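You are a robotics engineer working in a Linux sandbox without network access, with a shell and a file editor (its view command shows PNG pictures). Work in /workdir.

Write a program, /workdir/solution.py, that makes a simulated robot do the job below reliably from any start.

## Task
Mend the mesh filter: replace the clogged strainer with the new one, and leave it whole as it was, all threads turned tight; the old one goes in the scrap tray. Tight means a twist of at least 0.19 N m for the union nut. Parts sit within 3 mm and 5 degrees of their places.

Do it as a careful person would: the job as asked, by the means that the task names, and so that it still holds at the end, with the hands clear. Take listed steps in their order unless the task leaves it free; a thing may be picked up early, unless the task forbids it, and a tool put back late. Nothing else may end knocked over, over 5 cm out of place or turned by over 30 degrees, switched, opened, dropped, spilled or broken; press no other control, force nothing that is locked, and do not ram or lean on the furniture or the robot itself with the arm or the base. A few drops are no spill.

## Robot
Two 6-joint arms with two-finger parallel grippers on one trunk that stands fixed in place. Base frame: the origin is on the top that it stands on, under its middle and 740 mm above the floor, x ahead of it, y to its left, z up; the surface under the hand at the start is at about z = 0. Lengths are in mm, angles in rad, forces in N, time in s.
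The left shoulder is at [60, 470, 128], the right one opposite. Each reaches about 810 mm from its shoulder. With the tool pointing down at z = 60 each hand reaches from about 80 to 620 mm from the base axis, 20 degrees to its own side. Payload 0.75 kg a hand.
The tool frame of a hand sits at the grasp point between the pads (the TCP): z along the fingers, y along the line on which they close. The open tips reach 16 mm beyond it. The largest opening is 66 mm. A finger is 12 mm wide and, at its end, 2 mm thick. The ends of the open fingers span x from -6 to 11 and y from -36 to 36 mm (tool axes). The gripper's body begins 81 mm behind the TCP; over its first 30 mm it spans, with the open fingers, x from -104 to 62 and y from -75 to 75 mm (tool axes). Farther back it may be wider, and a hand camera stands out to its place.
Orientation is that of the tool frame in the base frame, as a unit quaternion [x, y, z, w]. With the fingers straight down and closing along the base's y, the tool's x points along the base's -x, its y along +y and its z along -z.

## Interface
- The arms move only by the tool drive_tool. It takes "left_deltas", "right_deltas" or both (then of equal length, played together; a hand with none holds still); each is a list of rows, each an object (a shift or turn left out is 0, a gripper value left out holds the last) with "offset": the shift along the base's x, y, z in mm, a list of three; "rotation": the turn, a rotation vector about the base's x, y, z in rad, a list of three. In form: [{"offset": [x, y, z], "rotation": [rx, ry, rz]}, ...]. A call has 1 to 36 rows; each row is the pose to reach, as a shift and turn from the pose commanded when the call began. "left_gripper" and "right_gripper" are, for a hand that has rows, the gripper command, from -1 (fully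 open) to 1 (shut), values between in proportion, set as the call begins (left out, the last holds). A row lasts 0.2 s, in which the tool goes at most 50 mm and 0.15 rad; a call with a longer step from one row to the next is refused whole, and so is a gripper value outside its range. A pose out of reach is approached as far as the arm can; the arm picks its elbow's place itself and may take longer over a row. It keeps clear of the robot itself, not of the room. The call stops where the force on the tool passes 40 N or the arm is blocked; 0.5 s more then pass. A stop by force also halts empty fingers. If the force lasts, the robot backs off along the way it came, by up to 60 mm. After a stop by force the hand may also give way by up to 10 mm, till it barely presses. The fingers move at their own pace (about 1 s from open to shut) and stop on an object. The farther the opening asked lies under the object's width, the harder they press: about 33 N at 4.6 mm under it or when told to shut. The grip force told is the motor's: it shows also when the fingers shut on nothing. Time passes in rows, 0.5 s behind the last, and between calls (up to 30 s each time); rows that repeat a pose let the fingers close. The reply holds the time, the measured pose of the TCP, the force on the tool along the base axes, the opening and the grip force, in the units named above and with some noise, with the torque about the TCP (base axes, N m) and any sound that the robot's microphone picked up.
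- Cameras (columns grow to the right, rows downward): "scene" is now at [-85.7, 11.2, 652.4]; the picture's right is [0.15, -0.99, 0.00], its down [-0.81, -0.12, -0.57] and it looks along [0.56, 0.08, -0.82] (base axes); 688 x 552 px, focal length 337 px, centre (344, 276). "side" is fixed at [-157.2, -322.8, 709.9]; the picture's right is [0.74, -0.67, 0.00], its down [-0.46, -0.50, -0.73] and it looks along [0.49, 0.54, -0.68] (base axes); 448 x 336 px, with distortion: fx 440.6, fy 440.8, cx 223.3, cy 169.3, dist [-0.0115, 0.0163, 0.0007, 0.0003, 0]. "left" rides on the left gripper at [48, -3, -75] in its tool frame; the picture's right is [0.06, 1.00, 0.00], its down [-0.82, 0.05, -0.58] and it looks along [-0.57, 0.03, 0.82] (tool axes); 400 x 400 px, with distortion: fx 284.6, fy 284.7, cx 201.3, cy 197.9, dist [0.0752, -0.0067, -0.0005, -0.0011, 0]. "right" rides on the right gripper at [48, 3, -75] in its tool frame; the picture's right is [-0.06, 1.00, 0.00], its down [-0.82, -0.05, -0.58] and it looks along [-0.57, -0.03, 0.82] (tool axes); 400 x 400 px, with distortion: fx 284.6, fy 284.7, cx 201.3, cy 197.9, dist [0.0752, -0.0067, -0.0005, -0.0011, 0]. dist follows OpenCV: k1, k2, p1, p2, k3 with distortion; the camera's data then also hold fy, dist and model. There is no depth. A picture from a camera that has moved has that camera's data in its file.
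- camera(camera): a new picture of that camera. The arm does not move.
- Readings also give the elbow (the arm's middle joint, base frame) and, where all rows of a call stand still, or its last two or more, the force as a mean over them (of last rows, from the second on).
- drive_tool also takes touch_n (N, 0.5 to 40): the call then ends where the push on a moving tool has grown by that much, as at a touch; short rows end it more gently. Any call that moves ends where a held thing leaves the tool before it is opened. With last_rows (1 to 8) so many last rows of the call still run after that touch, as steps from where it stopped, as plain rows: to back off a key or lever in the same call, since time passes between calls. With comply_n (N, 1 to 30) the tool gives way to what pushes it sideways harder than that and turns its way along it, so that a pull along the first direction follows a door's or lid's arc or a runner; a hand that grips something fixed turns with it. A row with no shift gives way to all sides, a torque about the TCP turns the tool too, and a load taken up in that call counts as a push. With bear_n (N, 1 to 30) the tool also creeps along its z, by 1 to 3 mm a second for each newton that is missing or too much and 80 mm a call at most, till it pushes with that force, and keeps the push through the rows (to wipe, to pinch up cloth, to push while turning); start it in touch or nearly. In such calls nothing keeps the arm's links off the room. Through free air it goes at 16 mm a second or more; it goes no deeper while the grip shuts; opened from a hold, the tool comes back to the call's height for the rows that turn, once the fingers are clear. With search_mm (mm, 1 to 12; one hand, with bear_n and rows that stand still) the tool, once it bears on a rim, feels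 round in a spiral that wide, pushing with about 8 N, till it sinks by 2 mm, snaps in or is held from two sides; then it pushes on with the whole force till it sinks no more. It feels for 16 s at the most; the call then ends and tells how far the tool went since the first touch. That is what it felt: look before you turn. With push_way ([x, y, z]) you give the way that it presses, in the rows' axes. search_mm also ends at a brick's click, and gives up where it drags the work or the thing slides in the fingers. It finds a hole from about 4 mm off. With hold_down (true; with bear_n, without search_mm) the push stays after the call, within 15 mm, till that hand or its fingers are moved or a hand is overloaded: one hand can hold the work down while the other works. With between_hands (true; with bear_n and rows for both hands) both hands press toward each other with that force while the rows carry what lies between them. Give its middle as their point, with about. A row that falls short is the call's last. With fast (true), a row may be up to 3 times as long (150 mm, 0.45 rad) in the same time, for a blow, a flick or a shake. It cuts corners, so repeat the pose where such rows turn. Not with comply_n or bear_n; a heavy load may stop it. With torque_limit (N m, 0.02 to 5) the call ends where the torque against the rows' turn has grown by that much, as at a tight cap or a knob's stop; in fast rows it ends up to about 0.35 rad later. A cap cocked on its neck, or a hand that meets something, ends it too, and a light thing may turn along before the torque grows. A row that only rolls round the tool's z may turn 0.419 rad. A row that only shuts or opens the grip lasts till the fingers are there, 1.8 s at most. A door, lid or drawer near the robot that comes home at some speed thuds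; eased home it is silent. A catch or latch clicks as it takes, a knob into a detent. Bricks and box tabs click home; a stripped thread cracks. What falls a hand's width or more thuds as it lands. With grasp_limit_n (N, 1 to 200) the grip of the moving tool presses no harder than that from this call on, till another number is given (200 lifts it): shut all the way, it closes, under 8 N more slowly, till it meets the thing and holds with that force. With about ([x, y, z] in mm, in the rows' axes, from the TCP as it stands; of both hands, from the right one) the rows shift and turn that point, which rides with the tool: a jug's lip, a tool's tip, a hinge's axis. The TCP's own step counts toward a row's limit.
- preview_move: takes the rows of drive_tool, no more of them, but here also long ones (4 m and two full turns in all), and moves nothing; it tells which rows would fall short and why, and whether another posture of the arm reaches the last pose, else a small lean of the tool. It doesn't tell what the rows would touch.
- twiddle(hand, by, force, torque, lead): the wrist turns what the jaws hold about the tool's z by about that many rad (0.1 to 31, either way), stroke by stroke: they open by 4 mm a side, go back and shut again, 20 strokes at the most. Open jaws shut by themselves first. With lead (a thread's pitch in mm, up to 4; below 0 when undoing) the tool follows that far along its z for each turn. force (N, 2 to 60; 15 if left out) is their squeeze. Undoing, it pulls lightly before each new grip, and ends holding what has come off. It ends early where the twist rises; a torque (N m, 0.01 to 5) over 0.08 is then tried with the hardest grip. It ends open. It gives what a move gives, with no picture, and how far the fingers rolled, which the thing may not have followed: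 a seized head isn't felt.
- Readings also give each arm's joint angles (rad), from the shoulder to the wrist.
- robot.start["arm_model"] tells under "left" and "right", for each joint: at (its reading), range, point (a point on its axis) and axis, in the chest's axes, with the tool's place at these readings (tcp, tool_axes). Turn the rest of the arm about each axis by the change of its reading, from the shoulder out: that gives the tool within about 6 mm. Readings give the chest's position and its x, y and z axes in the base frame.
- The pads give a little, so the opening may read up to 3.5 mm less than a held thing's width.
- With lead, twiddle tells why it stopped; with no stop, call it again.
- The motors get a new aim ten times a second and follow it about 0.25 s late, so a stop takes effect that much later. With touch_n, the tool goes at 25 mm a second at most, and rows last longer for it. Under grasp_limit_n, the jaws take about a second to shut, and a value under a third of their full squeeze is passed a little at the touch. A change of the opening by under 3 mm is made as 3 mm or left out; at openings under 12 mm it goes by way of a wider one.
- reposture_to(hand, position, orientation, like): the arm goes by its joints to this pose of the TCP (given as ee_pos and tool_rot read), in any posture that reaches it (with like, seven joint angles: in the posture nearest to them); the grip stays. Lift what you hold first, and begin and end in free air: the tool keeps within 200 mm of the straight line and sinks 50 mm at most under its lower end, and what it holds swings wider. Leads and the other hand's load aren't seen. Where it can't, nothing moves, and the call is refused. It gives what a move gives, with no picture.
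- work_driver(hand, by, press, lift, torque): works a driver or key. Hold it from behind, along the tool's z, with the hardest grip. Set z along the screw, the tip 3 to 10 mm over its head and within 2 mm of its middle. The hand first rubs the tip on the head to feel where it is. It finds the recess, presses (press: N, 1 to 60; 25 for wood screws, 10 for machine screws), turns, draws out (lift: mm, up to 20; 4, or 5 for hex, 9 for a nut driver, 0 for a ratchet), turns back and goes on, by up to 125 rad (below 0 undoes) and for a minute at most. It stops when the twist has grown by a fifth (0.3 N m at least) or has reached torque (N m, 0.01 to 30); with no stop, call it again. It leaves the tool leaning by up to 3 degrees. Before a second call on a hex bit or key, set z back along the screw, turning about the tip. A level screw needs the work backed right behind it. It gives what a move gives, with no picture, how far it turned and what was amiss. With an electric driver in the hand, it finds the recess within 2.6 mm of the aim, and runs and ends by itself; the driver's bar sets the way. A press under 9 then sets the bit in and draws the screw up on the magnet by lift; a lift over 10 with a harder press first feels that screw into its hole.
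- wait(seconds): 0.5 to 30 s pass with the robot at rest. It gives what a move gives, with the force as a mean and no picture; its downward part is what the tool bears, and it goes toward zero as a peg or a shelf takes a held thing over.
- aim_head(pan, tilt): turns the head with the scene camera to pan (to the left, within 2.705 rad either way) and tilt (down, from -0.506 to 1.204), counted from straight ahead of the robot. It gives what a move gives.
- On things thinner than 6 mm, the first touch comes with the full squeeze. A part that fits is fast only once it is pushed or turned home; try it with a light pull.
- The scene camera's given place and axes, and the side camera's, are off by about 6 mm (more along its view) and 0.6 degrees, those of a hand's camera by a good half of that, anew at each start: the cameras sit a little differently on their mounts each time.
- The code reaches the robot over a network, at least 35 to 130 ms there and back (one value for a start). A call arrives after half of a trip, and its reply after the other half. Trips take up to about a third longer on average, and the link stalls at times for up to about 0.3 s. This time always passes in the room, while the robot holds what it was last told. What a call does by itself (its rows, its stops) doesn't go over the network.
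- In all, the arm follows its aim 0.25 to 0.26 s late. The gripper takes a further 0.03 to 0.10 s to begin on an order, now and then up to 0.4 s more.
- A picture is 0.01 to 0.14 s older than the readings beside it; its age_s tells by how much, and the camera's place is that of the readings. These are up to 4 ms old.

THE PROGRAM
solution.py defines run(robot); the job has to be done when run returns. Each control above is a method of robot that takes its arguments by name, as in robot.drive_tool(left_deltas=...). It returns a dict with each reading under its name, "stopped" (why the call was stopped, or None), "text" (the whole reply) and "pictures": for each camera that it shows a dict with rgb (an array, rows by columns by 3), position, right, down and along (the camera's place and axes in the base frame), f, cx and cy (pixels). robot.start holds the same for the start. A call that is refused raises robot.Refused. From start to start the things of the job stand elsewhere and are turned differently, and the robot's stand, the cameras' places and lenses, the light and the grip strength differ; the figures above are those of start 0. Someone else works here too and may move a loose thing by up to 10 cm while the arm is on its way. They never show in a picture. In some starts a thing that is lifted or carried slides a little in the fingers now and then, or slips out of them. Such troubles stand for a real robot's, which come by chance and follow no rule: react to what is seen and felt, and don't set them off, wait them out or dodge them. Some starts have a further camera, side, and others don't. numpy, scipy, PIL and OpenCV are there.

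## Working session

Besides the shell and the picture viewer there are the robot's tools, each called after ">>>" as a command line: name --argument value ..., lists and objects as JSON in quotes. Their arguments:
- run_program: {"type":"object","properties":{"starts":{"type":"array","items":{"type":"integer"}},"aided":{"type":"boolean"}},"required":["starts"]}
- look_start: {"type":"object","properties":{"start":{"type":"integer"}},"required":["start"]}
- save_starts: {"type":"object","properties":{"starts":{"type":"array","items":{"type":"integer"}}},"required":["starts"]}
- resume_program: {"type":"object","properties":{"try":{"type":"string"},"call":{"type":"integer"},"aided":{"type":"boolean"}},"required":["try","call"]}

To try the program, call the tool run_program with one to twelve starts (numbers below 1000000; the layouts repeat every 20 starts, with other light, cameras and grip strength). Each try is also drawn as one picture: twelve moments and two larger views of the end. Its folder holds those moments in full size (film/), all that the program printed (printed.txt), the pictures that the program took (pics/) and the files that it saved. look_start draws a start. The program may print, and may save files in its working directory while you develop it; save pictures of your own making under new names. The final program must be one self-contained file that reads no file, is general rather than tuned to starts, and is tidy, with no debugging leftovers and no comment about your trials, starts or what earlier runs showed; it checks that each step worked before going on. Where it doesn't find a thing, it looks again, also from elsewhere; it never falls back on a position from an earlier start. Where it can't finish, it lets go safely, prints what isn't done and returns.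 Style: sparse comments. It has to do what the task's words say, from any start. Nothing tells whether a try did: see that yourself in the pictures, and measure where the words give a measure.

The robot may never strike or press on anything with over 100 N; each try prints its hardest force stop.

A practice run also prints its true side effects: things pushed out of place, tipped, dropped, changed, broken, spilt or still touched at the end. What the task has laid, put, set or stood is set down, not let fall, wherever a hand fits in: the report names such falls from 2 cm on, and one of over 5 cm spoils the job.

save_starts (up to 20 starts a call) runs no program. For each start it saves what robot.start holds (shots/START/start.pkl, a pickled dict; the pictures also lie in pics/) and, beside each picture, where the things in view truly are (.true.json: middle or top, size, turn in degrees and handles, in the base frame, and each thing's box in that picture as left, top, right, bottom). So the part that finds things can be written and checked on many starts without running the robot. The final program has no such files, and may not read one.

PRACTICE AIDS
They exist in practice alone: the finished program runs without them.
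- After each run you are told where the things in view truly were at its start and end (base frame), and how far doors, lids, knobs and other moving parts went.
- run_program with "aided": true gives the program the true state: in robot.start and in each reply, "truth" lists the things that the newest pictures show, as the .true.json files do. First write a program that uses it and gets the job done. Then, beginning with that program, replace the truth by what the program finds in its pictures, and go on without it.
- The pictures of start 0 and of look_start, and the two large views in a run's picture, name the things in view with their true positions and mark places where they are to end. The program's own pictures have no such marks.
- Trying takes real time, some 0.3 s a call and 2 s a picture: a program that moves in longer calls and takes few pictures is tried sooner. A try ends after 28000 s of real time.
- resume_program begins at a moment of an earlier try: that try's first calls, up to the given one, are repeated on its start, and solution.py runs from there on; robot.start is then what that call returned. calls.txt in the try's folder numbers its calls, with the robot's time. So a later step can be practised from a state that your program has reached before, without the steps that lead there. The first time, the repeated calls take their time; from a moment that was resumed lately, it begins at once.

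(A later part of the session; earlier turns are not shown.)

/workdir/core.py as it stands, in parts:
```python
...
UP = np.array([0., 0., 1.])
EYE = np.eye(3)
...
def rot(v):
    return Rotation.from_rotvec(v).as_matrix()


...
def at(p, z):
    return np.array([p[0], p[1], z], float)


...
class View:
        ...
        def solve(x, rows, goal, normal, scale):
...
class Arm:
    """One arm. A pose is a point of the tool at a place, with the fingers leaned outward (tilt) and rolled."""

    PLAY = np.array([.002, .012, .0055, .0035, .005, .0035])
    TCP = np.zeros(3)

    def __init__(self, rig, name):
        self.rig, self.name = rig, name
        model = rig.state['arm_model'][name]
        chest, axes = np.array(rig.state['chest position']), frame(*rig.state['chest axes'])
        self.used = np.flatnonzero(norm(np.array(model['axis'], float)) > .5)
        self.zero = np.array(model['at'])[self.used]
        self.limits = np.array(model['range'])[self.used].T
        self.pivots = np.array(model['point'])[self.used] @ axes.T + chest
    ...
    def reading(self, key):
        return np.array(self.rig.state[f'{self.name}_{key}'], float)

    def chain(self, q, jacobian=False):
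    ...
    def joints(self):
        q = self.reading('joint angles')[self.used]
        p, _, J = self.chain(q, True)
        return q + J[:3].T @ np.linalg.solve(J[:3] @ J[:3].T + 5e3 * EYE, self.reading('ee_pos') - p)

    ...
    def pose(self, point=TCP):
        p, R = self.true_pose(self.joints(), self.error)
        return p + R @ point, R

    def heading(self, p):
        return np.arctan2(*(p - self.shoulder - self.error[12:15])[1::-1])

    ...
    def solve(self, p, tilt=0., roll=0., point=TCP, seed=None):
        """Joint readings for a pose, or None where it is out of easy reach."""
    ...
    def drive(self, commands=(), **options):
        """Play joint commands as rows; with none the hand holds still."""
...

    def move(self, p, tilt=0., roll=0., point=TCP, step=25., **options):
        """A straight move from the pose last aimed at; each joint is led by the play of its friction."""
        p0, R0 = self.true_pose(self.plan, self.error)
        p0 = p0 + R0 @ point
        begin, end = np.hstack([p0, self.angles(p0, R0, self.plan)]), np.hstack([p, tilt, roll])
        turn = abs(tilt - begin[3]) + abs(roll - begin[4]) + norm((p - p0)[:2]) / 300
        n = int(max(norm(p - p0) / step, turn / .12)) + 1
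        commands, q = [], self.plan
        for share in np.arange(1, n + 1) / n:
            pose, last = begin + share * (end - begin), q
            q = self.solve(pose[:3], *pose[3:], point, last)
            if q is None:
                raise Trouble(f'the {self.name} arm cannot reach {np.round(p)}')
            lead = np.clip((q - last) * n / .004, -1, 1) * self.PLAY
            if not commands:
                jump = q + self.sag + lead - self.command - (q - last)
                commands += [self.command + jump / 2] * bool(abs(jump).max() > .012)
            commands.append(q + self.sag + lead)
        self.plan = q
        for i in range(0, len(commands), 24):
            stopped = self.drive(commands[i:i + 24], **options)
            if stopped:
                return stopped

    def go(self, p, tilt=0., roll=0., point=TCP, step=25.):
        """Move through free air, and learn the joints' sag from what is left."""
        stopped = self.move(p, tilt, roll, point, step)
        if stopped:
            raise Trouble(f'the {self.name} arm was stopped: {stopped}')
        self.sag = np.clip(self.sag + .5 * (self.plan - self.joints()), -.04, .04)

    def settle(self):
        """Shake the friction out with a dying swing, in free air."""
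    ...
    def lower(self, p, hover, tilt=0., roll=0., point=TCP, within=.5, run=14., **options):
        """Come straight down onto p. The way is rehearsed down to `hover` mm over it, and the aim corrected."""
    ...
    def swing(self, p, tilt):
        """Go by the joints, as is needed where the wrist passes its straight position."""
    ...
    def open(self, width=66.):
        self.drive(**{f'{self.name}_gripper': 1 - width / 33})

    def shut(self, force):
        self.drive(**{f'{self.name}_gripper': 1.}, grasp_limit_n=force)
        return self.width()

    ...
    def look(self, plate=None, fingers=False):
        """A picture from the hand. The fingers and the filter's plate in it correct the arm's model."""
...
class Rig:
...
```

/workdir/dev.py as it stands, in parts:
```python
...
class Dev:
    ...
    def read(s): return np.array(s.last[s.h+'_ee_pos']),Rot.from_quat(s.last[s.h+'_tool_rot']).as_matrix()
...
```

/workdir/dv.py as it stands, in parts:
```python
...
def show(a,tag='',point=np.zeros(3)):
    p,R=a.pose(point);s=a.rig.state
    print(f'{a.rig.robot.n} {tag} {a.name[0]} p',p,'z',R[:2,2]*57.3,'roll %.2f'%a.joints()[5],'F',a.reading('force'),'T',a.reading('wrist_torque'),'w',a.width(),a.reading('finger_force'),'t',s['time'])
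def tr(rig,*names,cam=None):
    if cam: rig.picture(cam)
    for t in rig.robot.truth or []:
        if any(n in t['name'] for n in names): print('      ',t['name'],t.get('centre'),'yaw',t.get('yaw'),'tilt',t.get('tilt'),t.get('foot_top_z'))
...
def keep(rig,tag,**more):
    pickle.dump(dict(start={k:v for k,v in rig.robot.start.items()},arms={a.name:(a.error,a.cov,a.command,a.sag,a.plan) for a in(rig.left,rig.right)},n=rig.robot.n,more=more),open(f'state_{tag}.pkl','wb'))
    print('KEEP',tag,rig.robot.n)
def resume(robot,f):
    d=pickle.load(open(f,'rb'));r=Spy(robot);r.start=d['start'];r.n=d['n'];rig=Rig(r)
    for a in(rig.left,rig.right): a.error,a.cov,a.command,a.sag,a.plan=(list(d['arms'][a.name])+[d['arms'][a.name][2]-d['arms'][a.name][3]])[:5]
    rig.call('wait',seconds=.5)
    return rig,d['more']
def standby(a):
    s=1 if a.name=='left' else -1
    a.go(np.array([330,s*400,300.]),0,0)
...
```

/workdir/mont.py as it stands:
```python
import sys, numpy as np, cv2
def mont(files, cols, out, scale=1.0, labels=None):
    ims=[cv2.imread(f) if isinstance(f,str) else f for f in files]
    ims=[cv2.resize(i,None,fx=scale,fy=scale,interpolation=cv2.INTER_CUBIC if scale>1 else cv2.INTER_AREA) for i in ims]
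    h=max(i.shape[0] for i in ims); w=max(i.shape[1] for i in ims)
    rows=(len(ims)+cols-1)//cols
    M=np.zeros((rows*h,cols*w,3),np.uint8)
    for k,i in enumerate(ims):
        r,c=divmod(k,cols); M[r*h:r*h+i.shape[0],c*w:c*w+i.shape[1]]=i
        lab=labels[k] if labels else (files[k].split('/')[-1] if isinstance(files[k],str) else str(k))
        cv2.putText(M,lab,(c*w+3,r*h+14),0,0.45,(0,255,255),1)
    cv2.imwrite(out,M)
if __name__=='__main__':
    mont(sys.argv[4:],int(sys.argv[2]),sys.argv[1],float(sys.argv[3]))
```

View /workdir/v/a.png

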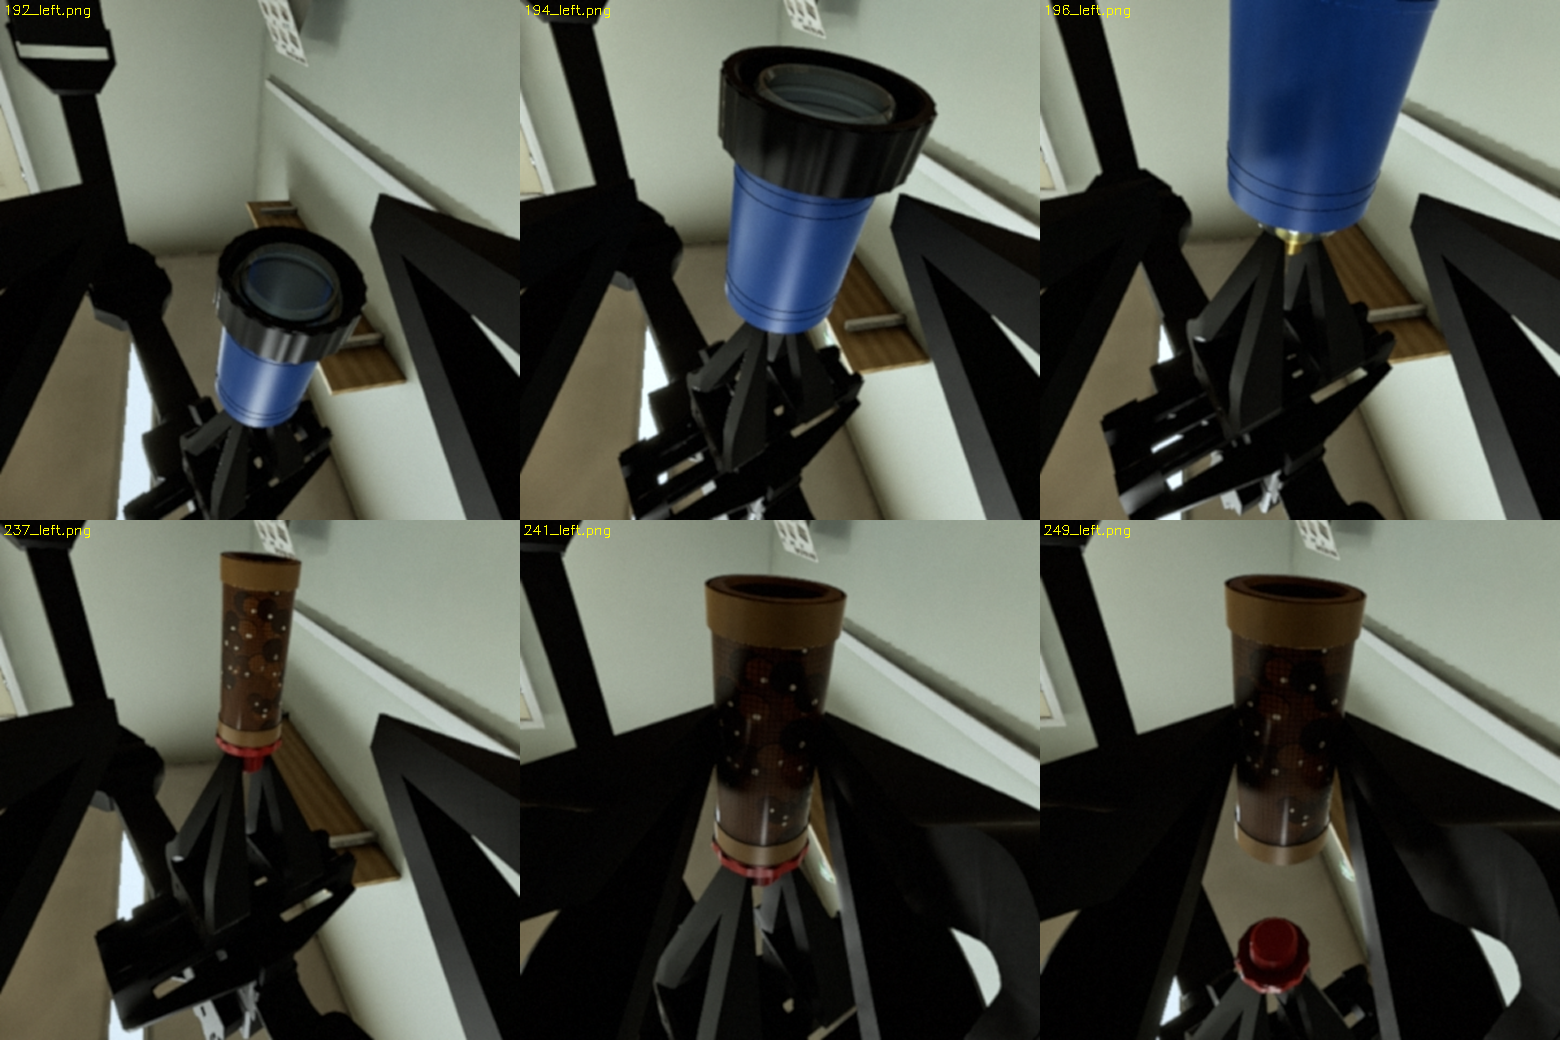

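View /workdir/v/b.png

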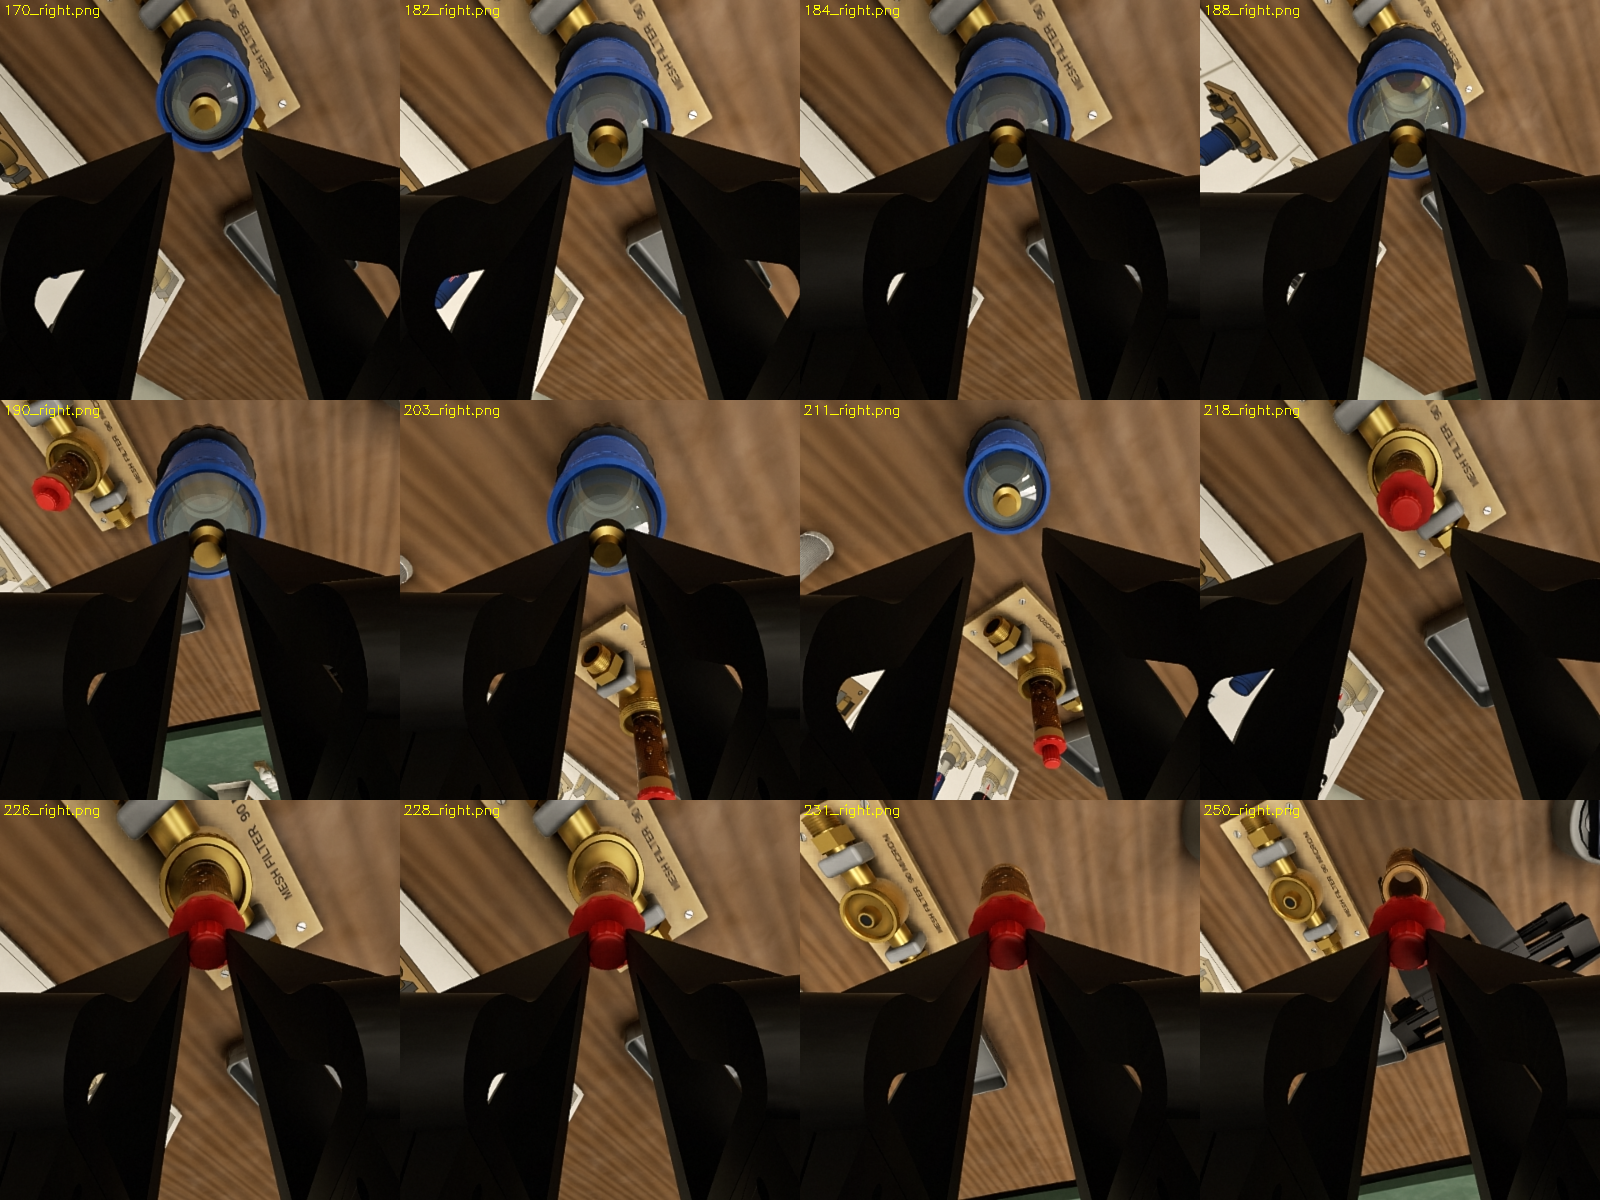

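View /workdir/start0/pics/000_scene.png

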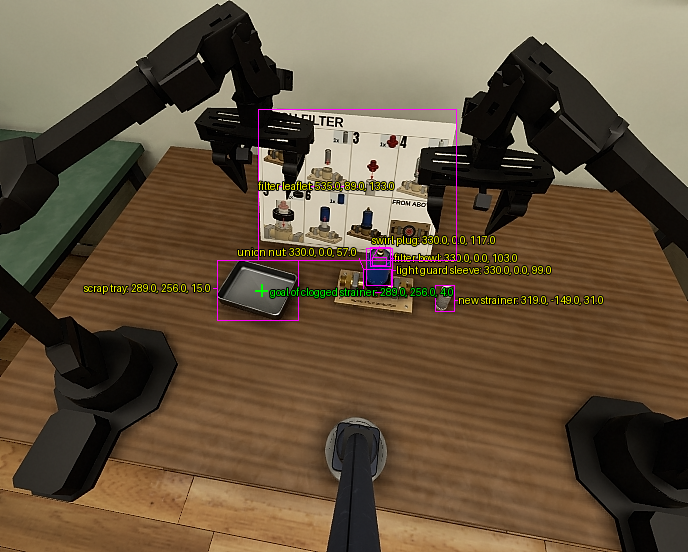

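```bash
cd /workdir && cat > solution.py <<'E'
import sys; sys.path.insert(0,'/workdir')
from dv import *
TIP=np.array([3.8,0,15.5])
def run(robot):
    rig,m=resume(robot,'/workdir/runs/014_start10/state_apart.pkl');F=m['F'];a=R=rig.right;L=rig.left;plate=(F,EYE)
    G=np.array([3.8,0,5.])
    H=np.array([200,-50,0.]);d=rot(L.heading(H)*UP)[:,0]
    L.go(at(H,178)-d*140,1.57,point=G);show(L,'',G)
    T=np.array([367,175,0.])
    L.swing(at(T,150),0);show(L,'swung',G);L.look();tr(rig,'clog','tray')
    L.go(at(T,40),point=G,step=12);show(L,'',G);L.look();tr(rig,'clog')
    for z in (24,20,17,14):
        L.move(at(T,z),point=G,step=3);show(L,z,G)
    L.look();tr(rig,'clog')
    L.open(42);L.go(at(T,120),point=G,step=12);L.look();tr(rig,'clog','tray')
    standby(L)
    N=np.array([405,-282,0.])
    a.go(at(N,160),point=TIP);a.look();tr(rig,'new')
    a.go(at(N,110),point=TIP);a.settle();a.look();tr(rig,'new','plug');show(a,'',TIP)
    keep(rig,'overnew',F=F,P=m['P'])
    # TIP is 8 mm over the flange's foot
    aim=a.lower(at(N,70),12,point=TIP);a.look();tr(rig,'new','plug')
    for dz in (8,5,2,-1,-4,-8,-12,-16):
        a.move(aim+dz*UP,point=TIP,step=3);show(a,dz,TIP);a.look();tr(rig,'new','plug')
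    a.move(aim+5*UP,point=TIP,step=3);show(a,'',TIP)
    a.move(aim+30*UP,point=TIP,step=3);show(a,'',TIP);a.look();tr(rig,'new','plug')
    a.go(at(F,165),point=TIP,step=15);a.settle();a.look();tr(rig,'new','plug');show(a,'',TIP)
    keep(rig,'overseat',F=F,P=m['P'])
E
```

```text
(no output)
```

>>> resume_program --try "014_start10" --call 211 --aided true

```text
start 10: the program ran to its end; ended at 408 s after 49 calls; force stops 0; side effects: sieve swirl is still touched; picture: runs/015_start10/film.png
truly, at the start (base frame, mm): new strainer middle [405.0, -282.0, 31.0], turned 105.0 degrees; swirl plug middle [330.0, -50.0, 117.0], turned -90.0 degrees; filter bowl middle [330.0, -50.0, 103.0], turned -90.0 degrees; light guard sleeve middle [330.0, -50.0, 99.0], turned -90.0 degrees; union nut middle [330.0, -50.0, 57.0], turned -90.0 degrees; sieve scrap top [367.0, 175.0, 4.0], turned -93.0 degrees; scrap tray middle [367.0, 175.0, 15.0], turned -93.0 degrees; filter leaflet middle [584.0, -58.0, 133.0], turned -100.0 degrees
truly, at the end (base frame, mm): new strainer middle [328.0, -52.0, 126.0], turned 133.0 degrees; swirl plug middle [329.0, -51.0, 162.0], turned -90.0 degrees; filter bowl middle [231.0, -229.0, 53.0], turned -91.0 degrees; light guard sleeve middle [231.0, -229.0, 51.0], turned 44.0 degrees; union nut middle [231.0, -229.0, 9.0], turned 40.0 degrees; clogged strainer middle [369.0, 176.0, 17.0], turned -134.0 degrees; sieve scrap top [367.0, 175.0, 4.0], turned -93.0 degrees; filter leaflet middle [584.0, -58.0, 133.0], turned -100.0 degrees; scrap tray middle [367.0, 175.0, 15.0], turned -93.0 degrees
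282.11   75.82] z [0.76 0.24] roll -0.07 F [0.4 0.4 6.2] T [-0.13  0.22  0.  ] w 12.5 32.9 t 384.5
       new strainer [406.0, -282.0, 31.0] yaw 105.0 tilt 0 [0.0, 62.0]
       swirl plug [406.0, -282.0, 73.0] yaw -119.0 tilt 0 [60.0, 85.0]
241 2 r p [ 406.05 -282.02   73.8 ] z [0.82 0.27] roll -0.07 F [2.8 0.3 7.7] T [-0.13  0.26  0.02] w 12.5 33.1 t 385.7
       new strainer [405.0, -282.0, 31.0] yaw 105.0 tilt 0 [0.0, 62.0]
       swirl plug [406.0, -282.0, 71.0] yaw -119.0 tilt 0 [58.0, 83.0]
243 -1 r p [ 406.49 -281.6    72.51] z [0.97 0.35] roll -0.07 F [ 0.5 -0.1 10.1] T [-0.15  0.25  0.01] w 12.5 33.1 t 386.8
       new strainer [406.0, -282.0, 31.0] yaw 105.0 tilt 0 [0.0, 62.0]
       swirl plug [406.0, -282.0, 69.0] yaw -119.0 tilt 1 [56.0, 82.0]
245 -4 r p [ 406.97 -281.19   70.6 ] z [1.19 0.48] roll -0.07 F [ 0.2  0.8 11.3] T [-0.13  0.25  0.02] w 12.5 32.9 t 387.9
       new strainer [406.0, -282.0, 31.0] yaw 105.0 tilt 1 [0.0, 62.0]
       swirl plug [407.0, -281.0, 67.0] yaw -119.0 tilt 1 [55.0, 80.0]
247 -8 r p [ 407.74 -280.58   69.71] z [1.48 0.65] roll -0.07 F [ 0.7 -0.2 17.9] T [-0.11  0.39  0.  ] w 12.5 32.8 t 389.0
       new strainer [406.0, -282.0, 31.0] yaw 105.0 tilt 1 [0.0, 63.0]
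       swirl plug [407.0, -281.0, 67.0] yaw -119.0 tilt 1 [54.0, 80.0]
249 -12 r p [ 409.51 -279.83   69.74] z [2.   0.92] roll -0.07 F [-0.3  0.  21.8] T [-0.14  0.34 -0.03] w 12.5 33.1 t 390.1
       new strainer [407.0, -281.0, 32.0] yaw 105.0 tilt 2 [0.0, 63.0]
       swirl plug [409.0, -280.0, 67.0] yaw -119.0 tilt 2 [54.0, 80.0]
251 -16 r p [ 412.23 -278.38   69.75] z [2.75 1.32] roll -0.07 F [ 2.1  1.  25.6] T [-0.13  0.36  0.01] w 12.5 33.5 t 391.2
       new strainer [408.0, -280.0, 32.0] yaw 105.0 tilt 4 [0.0, 64.0]
       swirl plug [411.0, -279.0, 67.0] yaw -119.0 tilt 4 [53.0, 81.0]
253  r p [ 403.95 -282.97   73.41] z [ 0.17 -0.07] roll -0.07 F [ 0.8  0.9 -6. ] T [ 0.2  -0.2  -0.05] w 12.5 32.3 t 393.5
254  r p [ 403.83 -282.98   99.05] z [ 0.14 -0.09] roll -0.07 F [ 0.3 -0.1 -5.3] T [ 0.14 -0.25 -0.05] w 12.5 33.2 t 395.9
       new strainer [401.0, -284.0, 61.0] yaw 105.0 tilt 1 [29.0, 92.0]
       swirl plug [403.0, -284.0, 97.0] yaw -118.0 tilt 4 [83.0, 111.0]
       new strainer [328.0, -52.0, 126.0] yaw 133.0 tilt 1 [94.0, 157.0]
       swirl plug [329.0, -51.0, 162.0] yaw -90.0 tilt 5 [148.0, 176.0]
260  r p [330.01 -49.41 164.28] z [0.   0.09] roll -0.07 F [-4.  -7.7 -5.5] T [ 0.18 -0.18 -0.01] w 12.5 32.4 t 408.0
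KEEP overseat 260
```

```bash
cd /workdir && head -48 runs/015_start10/printed.txt; P=runs/015_start10/pics; ls $P | grep png | tr '\n' ' '; python3 mont.py v/a.png 4 1.0 $(ls $P/*_left.png $P/*_right.png | sort | head -16)
```

```text
213  l p [162.98  83.99 183.09] z [ 15.01 -55.3 ] roll 0.01 F [ 1.5 -7.7 -3.5] T [0.25 0.09 0.  ] w 24.6 33.4 t 350.3
214 swung l p [362.61 175.26 144.9 ] z [ 0.14 -0.7 ] roll 0.01 F [-5.9  6.2 -1.9] T [-0.16 -0.1   0.  ] w 24.6 32.7 t 353.8
       clogged strainer [362.0, 176.0, 145.0] yaw -146.0 tilt 90 [132.0, 158.0]
       scrap tray [367.0, 175.0, 15.0] yaw -93.0 tilt 0 [0.0, 30.0]
216  l p [365.56 172.68  37.73] z [-0.15 -0.32] roll 0.01 F [-0.3 -1.5  4.3] T [ 0.19  0.14 -0.05] w 24.6 33.2 t 356.5
       clogged strainer [366.0, 174.0, 38.0] yaw -170.0 tilt 91 [24.0, 51.0]
218 24 l p [366.15 173.18  22.83] z [-0.08 -0.14] roll 0.01 F [ 0.7 -1.2  3.8] T [0.1  0.25 0.04] w 24.6 33.4 t 358.4
219 20 l p [366.31 172.89  18.63] z [-0.06 -0.16] roll 0.01 F [ 0.7 -0.9  2.9] T [0.14 0.24 0.01] w 24.6 32.5 t 359.4
220 17 l p [366.57 173.3   16.84] z [-0.09 -0.11] roll 0.01 F [-3.3  2.3  5.8] T [ 0.07  0.08 -0.03] w 24.6 32.8 t 360.4
221 14 l p [366.89 172.39  16.61] z [ 0.08 -0.3 ] roll 0.01 F [-2.8  1.3 13.2] T [0.24 0.32 0.02] w 24.6 33.4 t 361.4
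       clogged strainer [367.0, 174.0, 17.0] yaw -134.0 tilt 90 [4.0, 30.0]
       clogged strainer [369.0, 176.0, 17.0] yaw -134.0 tilt 90 [2.0, 32.0]
       scrap tray [367.0, 175.0, 15.0] yaw -93.0 tilt 0 [0.0, 30.0]
       new strainer [405.0, -282.0, 31.0] yaw 105.0 tilt 0 [0.0, 62.0]
       new strainer [405.0, -282.0, 31.0] yaw 105.0 tilt 0 [0.0, 62.0]
       swirl plug [403.0, -282.0, 105.0] yaw -119.0 tilt 1 [93.0, 118.0]
231  r p [ 403.39 -281.86  108.68] z [-0.36 -0.12] roll -0.07 F [-1.7 -1.6 -3.1] T [-0.03 -0.06 -0.03] w 12.5 32.4 t 376.6
KEEP overnew 231
      rehearse [-1.9  -0.89 -1.52]
      rehearse [-0.38  0.21 -0.33]
       new strainer [405.0, -282.0, 31.0] yaw 105.0 tilt 0 [0.0, 62.0]
       swirl plug [405.0, -282.0, 79.0] yaw -118.0 tilt 0 [66.0, 92.0]
237 8 r p [ 405.49 -282.22   77.92] z [0.68 0.2 ] roll -0.07 F [1.7 0.6 3.7] T [-0.12  0.21  0.02] w 12.5 32.3 t 383.4
       new strainer [405.0, -282.0, 31.0] yaw 105.0 tilt 0 [0.0, 62.0]
       swirl plug [405.0, -282.0, 75.0] yaw -119.0 tilt 0 [62.0, 87.0]
239 5 r p [ 405.53 -282.11   75.82] z [0.76 0.24] roll -0.07 F [0.4 0.4 6.2] T [-0.13  0.22  0.  ] w 12.5 32.9 t 384.5
       new strainer [406.0, -282.0, 31.0] yaw 105.0 tilt 0 [0.0, 62.0]
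       swirl plug [406.0, -282.0, 73.0] yaw -119.0 tilt 0 [60.0, 85.0]
241 2 r p [ 406.05 -282.02   73.8 ] z [0.82 0.27] roll -0.07 F [2.8 0.3 7.7] T [-0.13  0.26  0.02] w 12.5 33.1 t 385.7
       new strainer [405.0, -282.0, 31.0] yaw 105.0 tilt 0 [0.0, 62.0]
       swirl plug [406.0, -282.0, 71.0] yaw -119.0 tilt 0 [58.0, 83.0]
243 -1 r p [ 406.49 -281.6    72.51] z [0.97 0.35] roll -0.07 F [ 0.5 -0.1 10.1] T [-0.15  0.25  0.01] w 12.5 33.1 t 386.8
       new strainer [406.0, -282.0, 31.0] yaw 105.0 tilt 0 [0.0, 62.0]
       swirl plug [406.0, -282.0, 69.0] yaw -119.0 tilt 1 [56.0, 82.0]
245 -4 r p [ 406.97 -281.19   70.6 ] z [1.19 0.48] roll -0.07 F [ 0.2  0.8 11.3] T [-0.13  0.25  0.02] w 12.5 32.9 t 387.9
       new strainer [406.0, -282.0, 31.0] yaw 105.0 tilt 1 [0.0, 62.0]
       swirl plug [407.0, -281.0, 67.0] yaw -119.0 tilt 1 [55.0, 80.0]
247 -8 r p [ 407.74 -280.58   69.71] z [1.48 0.65] roll -0.07 F [ 0.7 -0.2 17.9] T [-0.11  0.39  0.  ] w 12.5 32.8 t 389.0
       new strainer [406.0, -282.0, 31.0] yaw 105.0 tilt 1 [0.0, 63.0]
       swirl plug [407.0, -281.0, 67.0] yaw -119.0 tilt 1 [54.0, 80.0]
249 -12 r p [ 409.51 -279.83   69.74] z [2.   0.92] roll -0.07 F [-0.3  0.  21.8] T [-0.14  0.34 -0.03] w 12.5 33.1 t 390.1
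       new strainer [407.0, -281.0, 32.0] yaw 105.0 tilt 2 [0.0, 63.0]
       swirl plug [409.0, -280.0, 67.0] yaw -119.0 tilt 2 [54.0, 80.0]
251 -16 r p [ 412.23 -278.38   69.75] z [2.75 1.32] roll -0.07 F [ 2.1  1.  25.6] T [-0.13  0.36  0.01] w 12.5 33.5 t 391.2
       new strainer [408.0, -280.0, 32.0] yaw 105.0 tilt 4 [0.0, 64.0]
       swirl plug [411.0, -279.0, 67.0] yaw -119.0 tilt 4 [53.0, 81.0]
253  r p [ 403.95 -282.97   73.41] z [ 0.17 -0.07] roll -0.07 F [ 0.8  0.9 -6. ] T [ 0.2  -0.2  -0.05] w 12.5 32.3 t 393.5
254  r p [ 403.83 -282.98   99.05] z [ 0.14 -0.09] roll -0.07 F [ 0.3 -0.1 -5.3] T [ 0.14 -0.25 -0.05] w 12.5 33.2 t 395.9
252_right.png 256_left.png 258_left.png 264_left.png 267_left.png 270_right.png 273_right.png 279_right.png 281_right.png 283_right.png 285_right.png 287_right.png 289_right.png 291_right.png 293_right.png 295_right.png 298_right.png 304_right.png 
```

View /workdir/v/a.png

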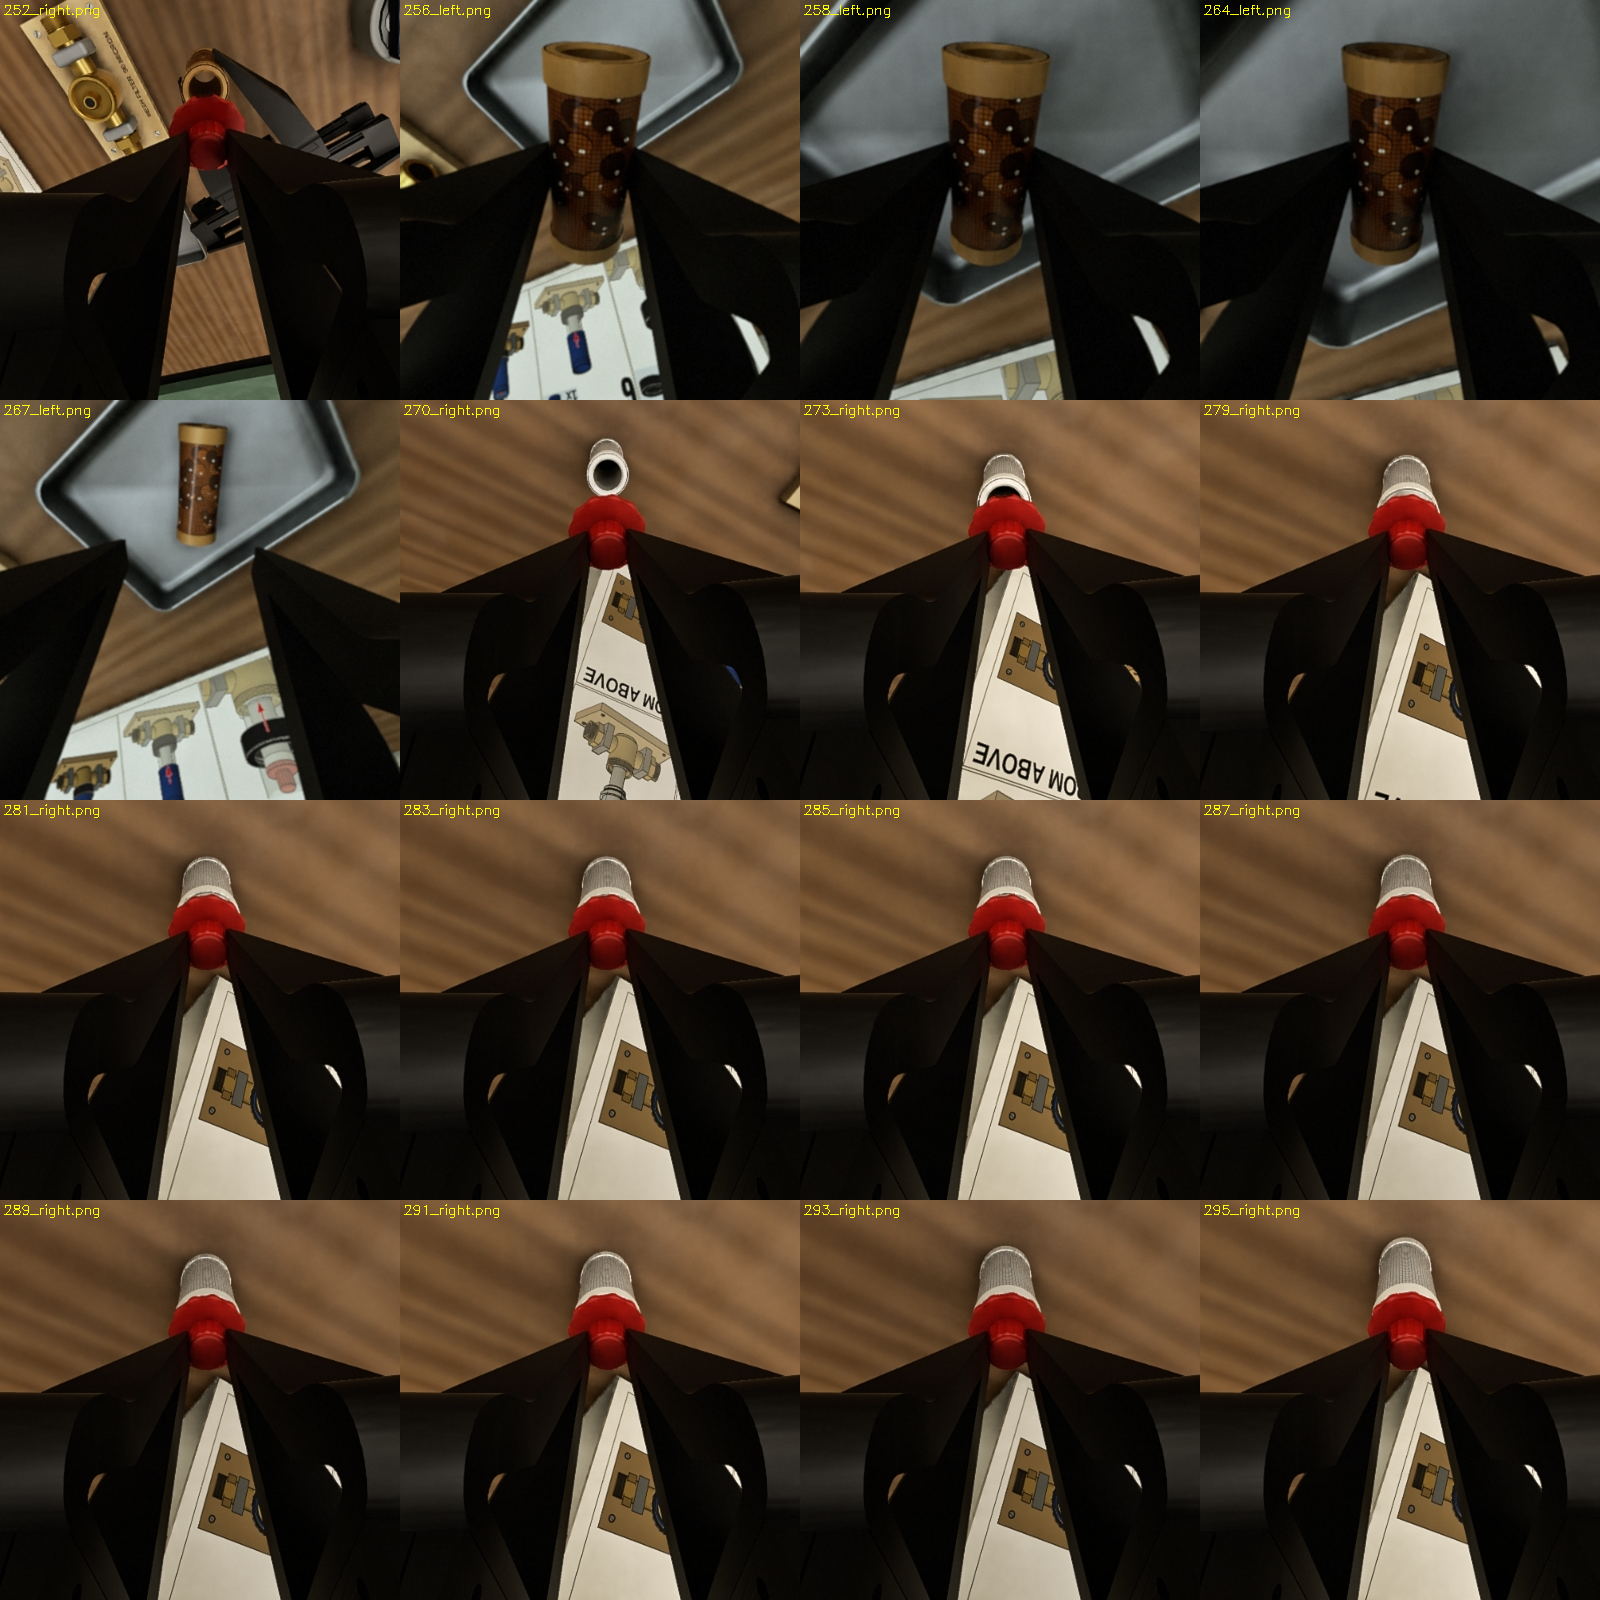

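```bash
cd /workdir && cat > solution.py <<'E'
import sys; sys.path.insert(0,'/workdir')
from dv import *
TIP=np.array([3.8,0,15.5])
def run(robot):
    rig,m=resume(robot,'/workdir/runs/015_start10/state_overnew.pkl');F=m['F'];a=R=rig.right;L=rig.left;plate=(F,EYE)
    rng=np.random.default_rng(0);log=[]
    for arm in (R,L):
        c0=arm.command.copy()
        for i in range(16):
            c=c0+arm.PLAY*rng.uniform(-2,2,6)
            arm.drive([c,c,c])
            q=arm.joints();J=arm.chain(q,True)[2]
            w=np.hstack([arm.reading('mean force')/1000 if f'{arm.name}_mean force' in rig.state else arm.reading('force')/1000,arm.reading('wrist_torque')])
            log.append((arm.name,c-q,J.T@w))
        X=np.array([l[1] for l in log if l[0]==arm.name]);Y=np.array([l[2] for l in log if l[0]==arm.name])
        for j in range(6):
            k=np.polyfit(X[:,j],Y[:,j],1);print(arm.name,j,k,np.std(np.polyval(k,X[:,j])-Y[:,j]),X[:,j].min()*1e3,X[:,j].max()*1e3)
    pickle.dump(log,open('log.pkl','wb'))
E
```

```text
(no output)
```

>>> resume_program --try "015_start10" --call 231 --aided true

```text
start 10: the program ran to its end; ended at 416 s after 33 calls; force stops 0; side effects: sieve swirl is still touched; picture: runs/016_start10/film.png
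truly, at the start (base frame, mm): new strainer middle [405.0, -282.0, 31.0], turned 105.0 degrees; swirl plug middle [330.0, -50.0, 117.0], turned -90.0 degrees; filter bowl middle [330.0, -50.0, 103.0], turned -90.0 degrees; light guard sleeve middle [330.0, -50.0, 99.0], turned -90.0 degrees; union nut middle [330.0, -50.0, 57.0], turned -90.0 degrees; sieve scrap top [367.0, 175.0, 4.0], turned -93.0 degrees; scrap tray middle [367.0, 175.0, 15.0], turned -93.0 degrees; filter leaflet middle [584.0, -58.0, 133.0], turned -100.0 degrees
truly, at the end (base frame, mm): new strainer middle [405.0, -282.0, 31.0], turned 105.0 degrees; swirl plug middle [405.0, -280.0, 104.0], turned -119.0 degrees; filter bowl middle [231.0, -229.0, 53.0], turned -91.0 degrees; light guard sleeve middle [231.0, -229.0, 51.0], turned 44.0 degrees; union nut middle [231.0, -229.0, 9.0], turned 40.0 degrees; clogged strainer middle [369.0, 176.0, 17.0], turned -134.0 degrees; sieve scrap top [367.0, 175.0, 4.0], turned -93.0 degrees; filter leaflet middle [584.0, -58.0, 133.0], turned -100.0 degrees; scrap tray middle [367.0, 175.0, 15.0], turned -93.0 degrees
right 0 [-36.79   0.03] 0.09707476513068482 -1.936375531090051 3.371694953197446
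right 1 [-72.34   0.05] 0.7234406399643232 -18.39274123926682 9.645817199318895
right 2 [-240.06   -4.69] 0.720683312768189 -30.28834669285341 -10.345411333129606
right 3 [-35.1    0.07] 0.05881249943189986 -1.8226345937124127 5.9064193329538135
right 4 [ 3.57 -0.28] 0.9772546537942823 2.806885966156303 16.062110152684994
right 5 [0.4 0. ] 0.03659931481971171 -6.092002852395472 4.648360459628423
left 0 [-16.95  -0.01] 0.06948757242349443 -5.01319056622912 3.67919669976563
left 1 [-50.36  -0.41] 0.4449457654713101 -21.72423573144444 0.3580592350050926
left 2 [-230.3    -1.89] 0.6768250835163204 -14.729091216681978 0.3327800048695817
left 3 [-5.73  0.02] 0.06378598153007264 -3.5625413814843707 4.88871869760353
left 4 [-115.69   -0.35] 0.7037488450371208 -6.036169524483048 5.204125860029496
left 5 [-0.46 -0.  ] 0.02904158262307052 -8.103502970259168 4.706723307560173
```

```bash
cd /workdir && cat > t1.py <<'E'
from dv import *
d=pickle.load(open('runs/015_start10/state_overnew.pkl','rb'))
class R_: start=d['start']
rig=Rig(R_())
log=pickle.load(open('runs/016_start10/log.pkl','rb'))
for arm in (rig.right,rig.left):
    q=d['arms'][arm.name][4];J=arm.chain(q,True)[2]
    X=np.array([l[1] for l in log if l[0]==arm.name]);Y=np.array([l[2] for l in log if l[0]==arm.name])
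    W=np.linalg.solve(J.T,Y.T).T;W[:,:3]*=1000
    A=np.hstack([X,np.ones((len(X),1))])
    Jv=J[:3]/1000
    h=rot(arm.heading(arm.chain(q)[0])*UP)
    Wl=np.hstack([W[:,:3]@h,W[:,3:]@h])
    C=np.linalg.lstsq(A,Wl,rcond=None)[0]
    print(arm.name,q);print(C.T);print('res',(A@C-Wl).std(0))
    print('Jv',h.T@Jv);print('pinv',np.linalg.pinv((h.T@Jv).T))
E
python3 t1.py
```

```text
right [ 0.5   0.18  1.68 -0.02  1.3  -0.07]
[[-339.68 -368.32  452.73  464.44  619.67 -262.65    2.29]
 [ -96.73   -0.89   -3.28  -36.1    29.08   -8.28   -0.17]
 [ -72.02  171.88  227.69  171.9    41.5  -121.39    3.16]
 [ -10.88   -1.58   -3.11  -15.02    2.47   -1.86   -0.05]
 [   8.14    4.32  -11.35   15.    -24.07  -33.03   -0.09]
 [   0.42   -1.11    1.68    5.12    0.72   -0.32    0.01]]
res [1.56 0.19 0.5  0.04 0.13 0.03]
Jv [[-0.   -0.   -0.29 -0.   -0.2  -0.  ]
 [ 0.4  -0.   -0.    0.19 -0.   -0.  ]
 [ 0.   -0.4  -0.28 -0.    0.    0.  ]]
pinv [[-0.02  1.42 -2.01 -0.03 -2.14 -0.  ]
 [ 2.04 -0.01 -0.01  0.99 -0.01 -0.  ]
 [ 0.01 -2.15 -0.51 -0.01  0.74  0.  ]]
left [ 0.25 -0.25  1.59  0.01  1.79  0.01]
[[-524.98 -394.67  503.74  -32.19  357.08  159.19    0.46]
 [  70.2   -18.42  -18.53   45.98   -5.97   -0.15   -0.32]
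 [-515.25  -27.25  659.21 -148.05  159.59   56.16    4.35]
 [  -0.32   -0.49    2.87    5.78   -3.89    3.18    0.  ]
 [ -45.97    5.95    9.44  -25.73  -37.49    8.88    0.15]
 [   3.59    1.33    0.47    0.68   -0.66   -3.22    0.01]]
res [0.84 0.23 1.14 0.07 0.1  0.03]
Jv [[ 0.    0.17 -0.13  0.   -0.2   0.  ]
 [-0.28  0.   -0.   -0.2  -0.    0.  ]
 [ 0.   -0.28 -0.3   0.   -0.   -0.  ]]
pinv [[ 0.01  1.82 -1.7   0.02 -2.3   0.  ]
 [-2.4  -0.   -0.01 -1.68 -0.    0.  ]
 [-0.01 -1.59 -1.88  0.01 -0.14  0.  ]]
```

```bash
cd /workdir && python3 - <<'E'
s=open('core.py').read()
s=s.replace("""    TCP = np.zeros(3)
""","""    STIFFNESS = np.array([43, 265, 227, 10, 37, 10]) * 1e3
    TCP = np.zeros(3)
""")
s=s.replace("step=25., **options):\n        \"\"\"A straight","step=25., load=0., **options):\n        \"\"\"A straight")
s=s.replace("""            lead = np.clip((q - last) * n / .004, -1, 1) * self.PLAY
""","""            lead = np.clip((q - last) / (.1 * abs(q - last).max() + 1e-4), -1, 1) * self.PLAY
            if load:
                _, R, J = self.chain(q, True)
                lead = lead - load * (J[2] + np.cross(R @ point, UP) @ J[3:]) / self.STIFFNESS
""")
open('core.py','w').write(s)
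E
cat > solution.py <<'E'
import sys; sys.path.insert(0,'/workdir')
from dv import *
TIP=np.array([3.8,0,15.5])
def press(a,aim,forces,point,tilt=0,roll=0):
    for f in forces:
        z=a.pose(point)[0][2]
        a.plan=a.solve(at(aim,z+1),tilt,roll,point,a.plan)
        a.move(at(aim,z-1.5),tilt,roll,point,step=2,load=f);show(a,f'press {f}',point)
def run(robot):
    rig,m=resume(robot,'/workdir/runs/015_start10/state_overnew.pkl');F=m['F'];a=R=rig.right;L=rig.left;plate=(F,EYE)
    N=np.array([405,-282,0.])
    aim=a.lower(at(N,70),12,point=TIP)
    a.move(aim+4*UP,point=TIP,step=3);show(a,'',TIP)
    for f in (4,8,12,18,24,30):
        press(a,aim,[f],TIP);tr(rig,'new','plug',cam='right')
    a.move(aim+5*UP,point=TIP,step=3);show(a,'',TIP)
    a.move(aim+30*UP,point=TIP,step=3);show(a,'',TIP);a.look();tr(rig,'new','plug')
    a.go(at(F,165),point=TIP,step=15);a.settle();a.look(plate);tr(rig,'new','plug');show(a,'',TIP)
    keep(rig,'overseat',F=F,P=m['P'])
    aim=a.lower(at(F,119),18,point=TIP);a.look();tr(rig,'new','plug')
    for dz in (12,8,4,1):
        a.move(aim+dz*UP,point=TIP,step=3);show(a,dz,TIP);a.look();tr(rig,'new','plug')
    for f in (8,18,30):
        press(a,aim,[f],TIP);tr(rig,'new','plug',cam='right')
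    press(a,aim,[2],TIP)
    a.open(30);a.go(at(F,160),point=TIP,step=8);a.look(plate);tr(rig,'new','plug')
    keep(rig,'seated',F=F,P=m['P'])
    P=np.array([231,-229,0.])
    a.go(at(P,160),point=TIP);a.go(at(P,130),point=TIP);a.open(24);a.settle();a.look()
    aim=a.lower(at(P,95),3,point=TIP);a.move(aim,point=TIP,step=3);show(a,'',TIP)
    a.shut(60);show(a,'shut',TIP);a.look()
    a.move(aim+30*UP,point=TIP,step=4);a.look();tr(rig,'bowl','nut','sleeve')
    a.go(at(P,240),point=TIP,step=12);a.go(at(F,240),point=TIP,step=12);a.settle();a.look(plate);tr(rig,'bowl','nut','sleeve');show(a,'',TIP)
    keep(rig,'overplug',F=F,P=m['P'])
    aim=a.lower(at(F,145),88,point=TIP)
    for dz in (75,60,40,20,12,8,5,2,-1):
        a.move(aim+dz*UP,point=TIP,step=3);show(a,dz,TIP);a.look();tr(rig,'bowl','nut')
    press(a,aim,[4,8],TIP);a.look();tr(rig,'bowl','nut')
    a.open(24);a.go(at(F,180),point=TIP,step=8);a.look(plate);tr(rig,'bowl','nut','sleeve','plug','new')
    keep(rig,'back',F=F,P=m['P'])
E
```

```text
(no output)
```

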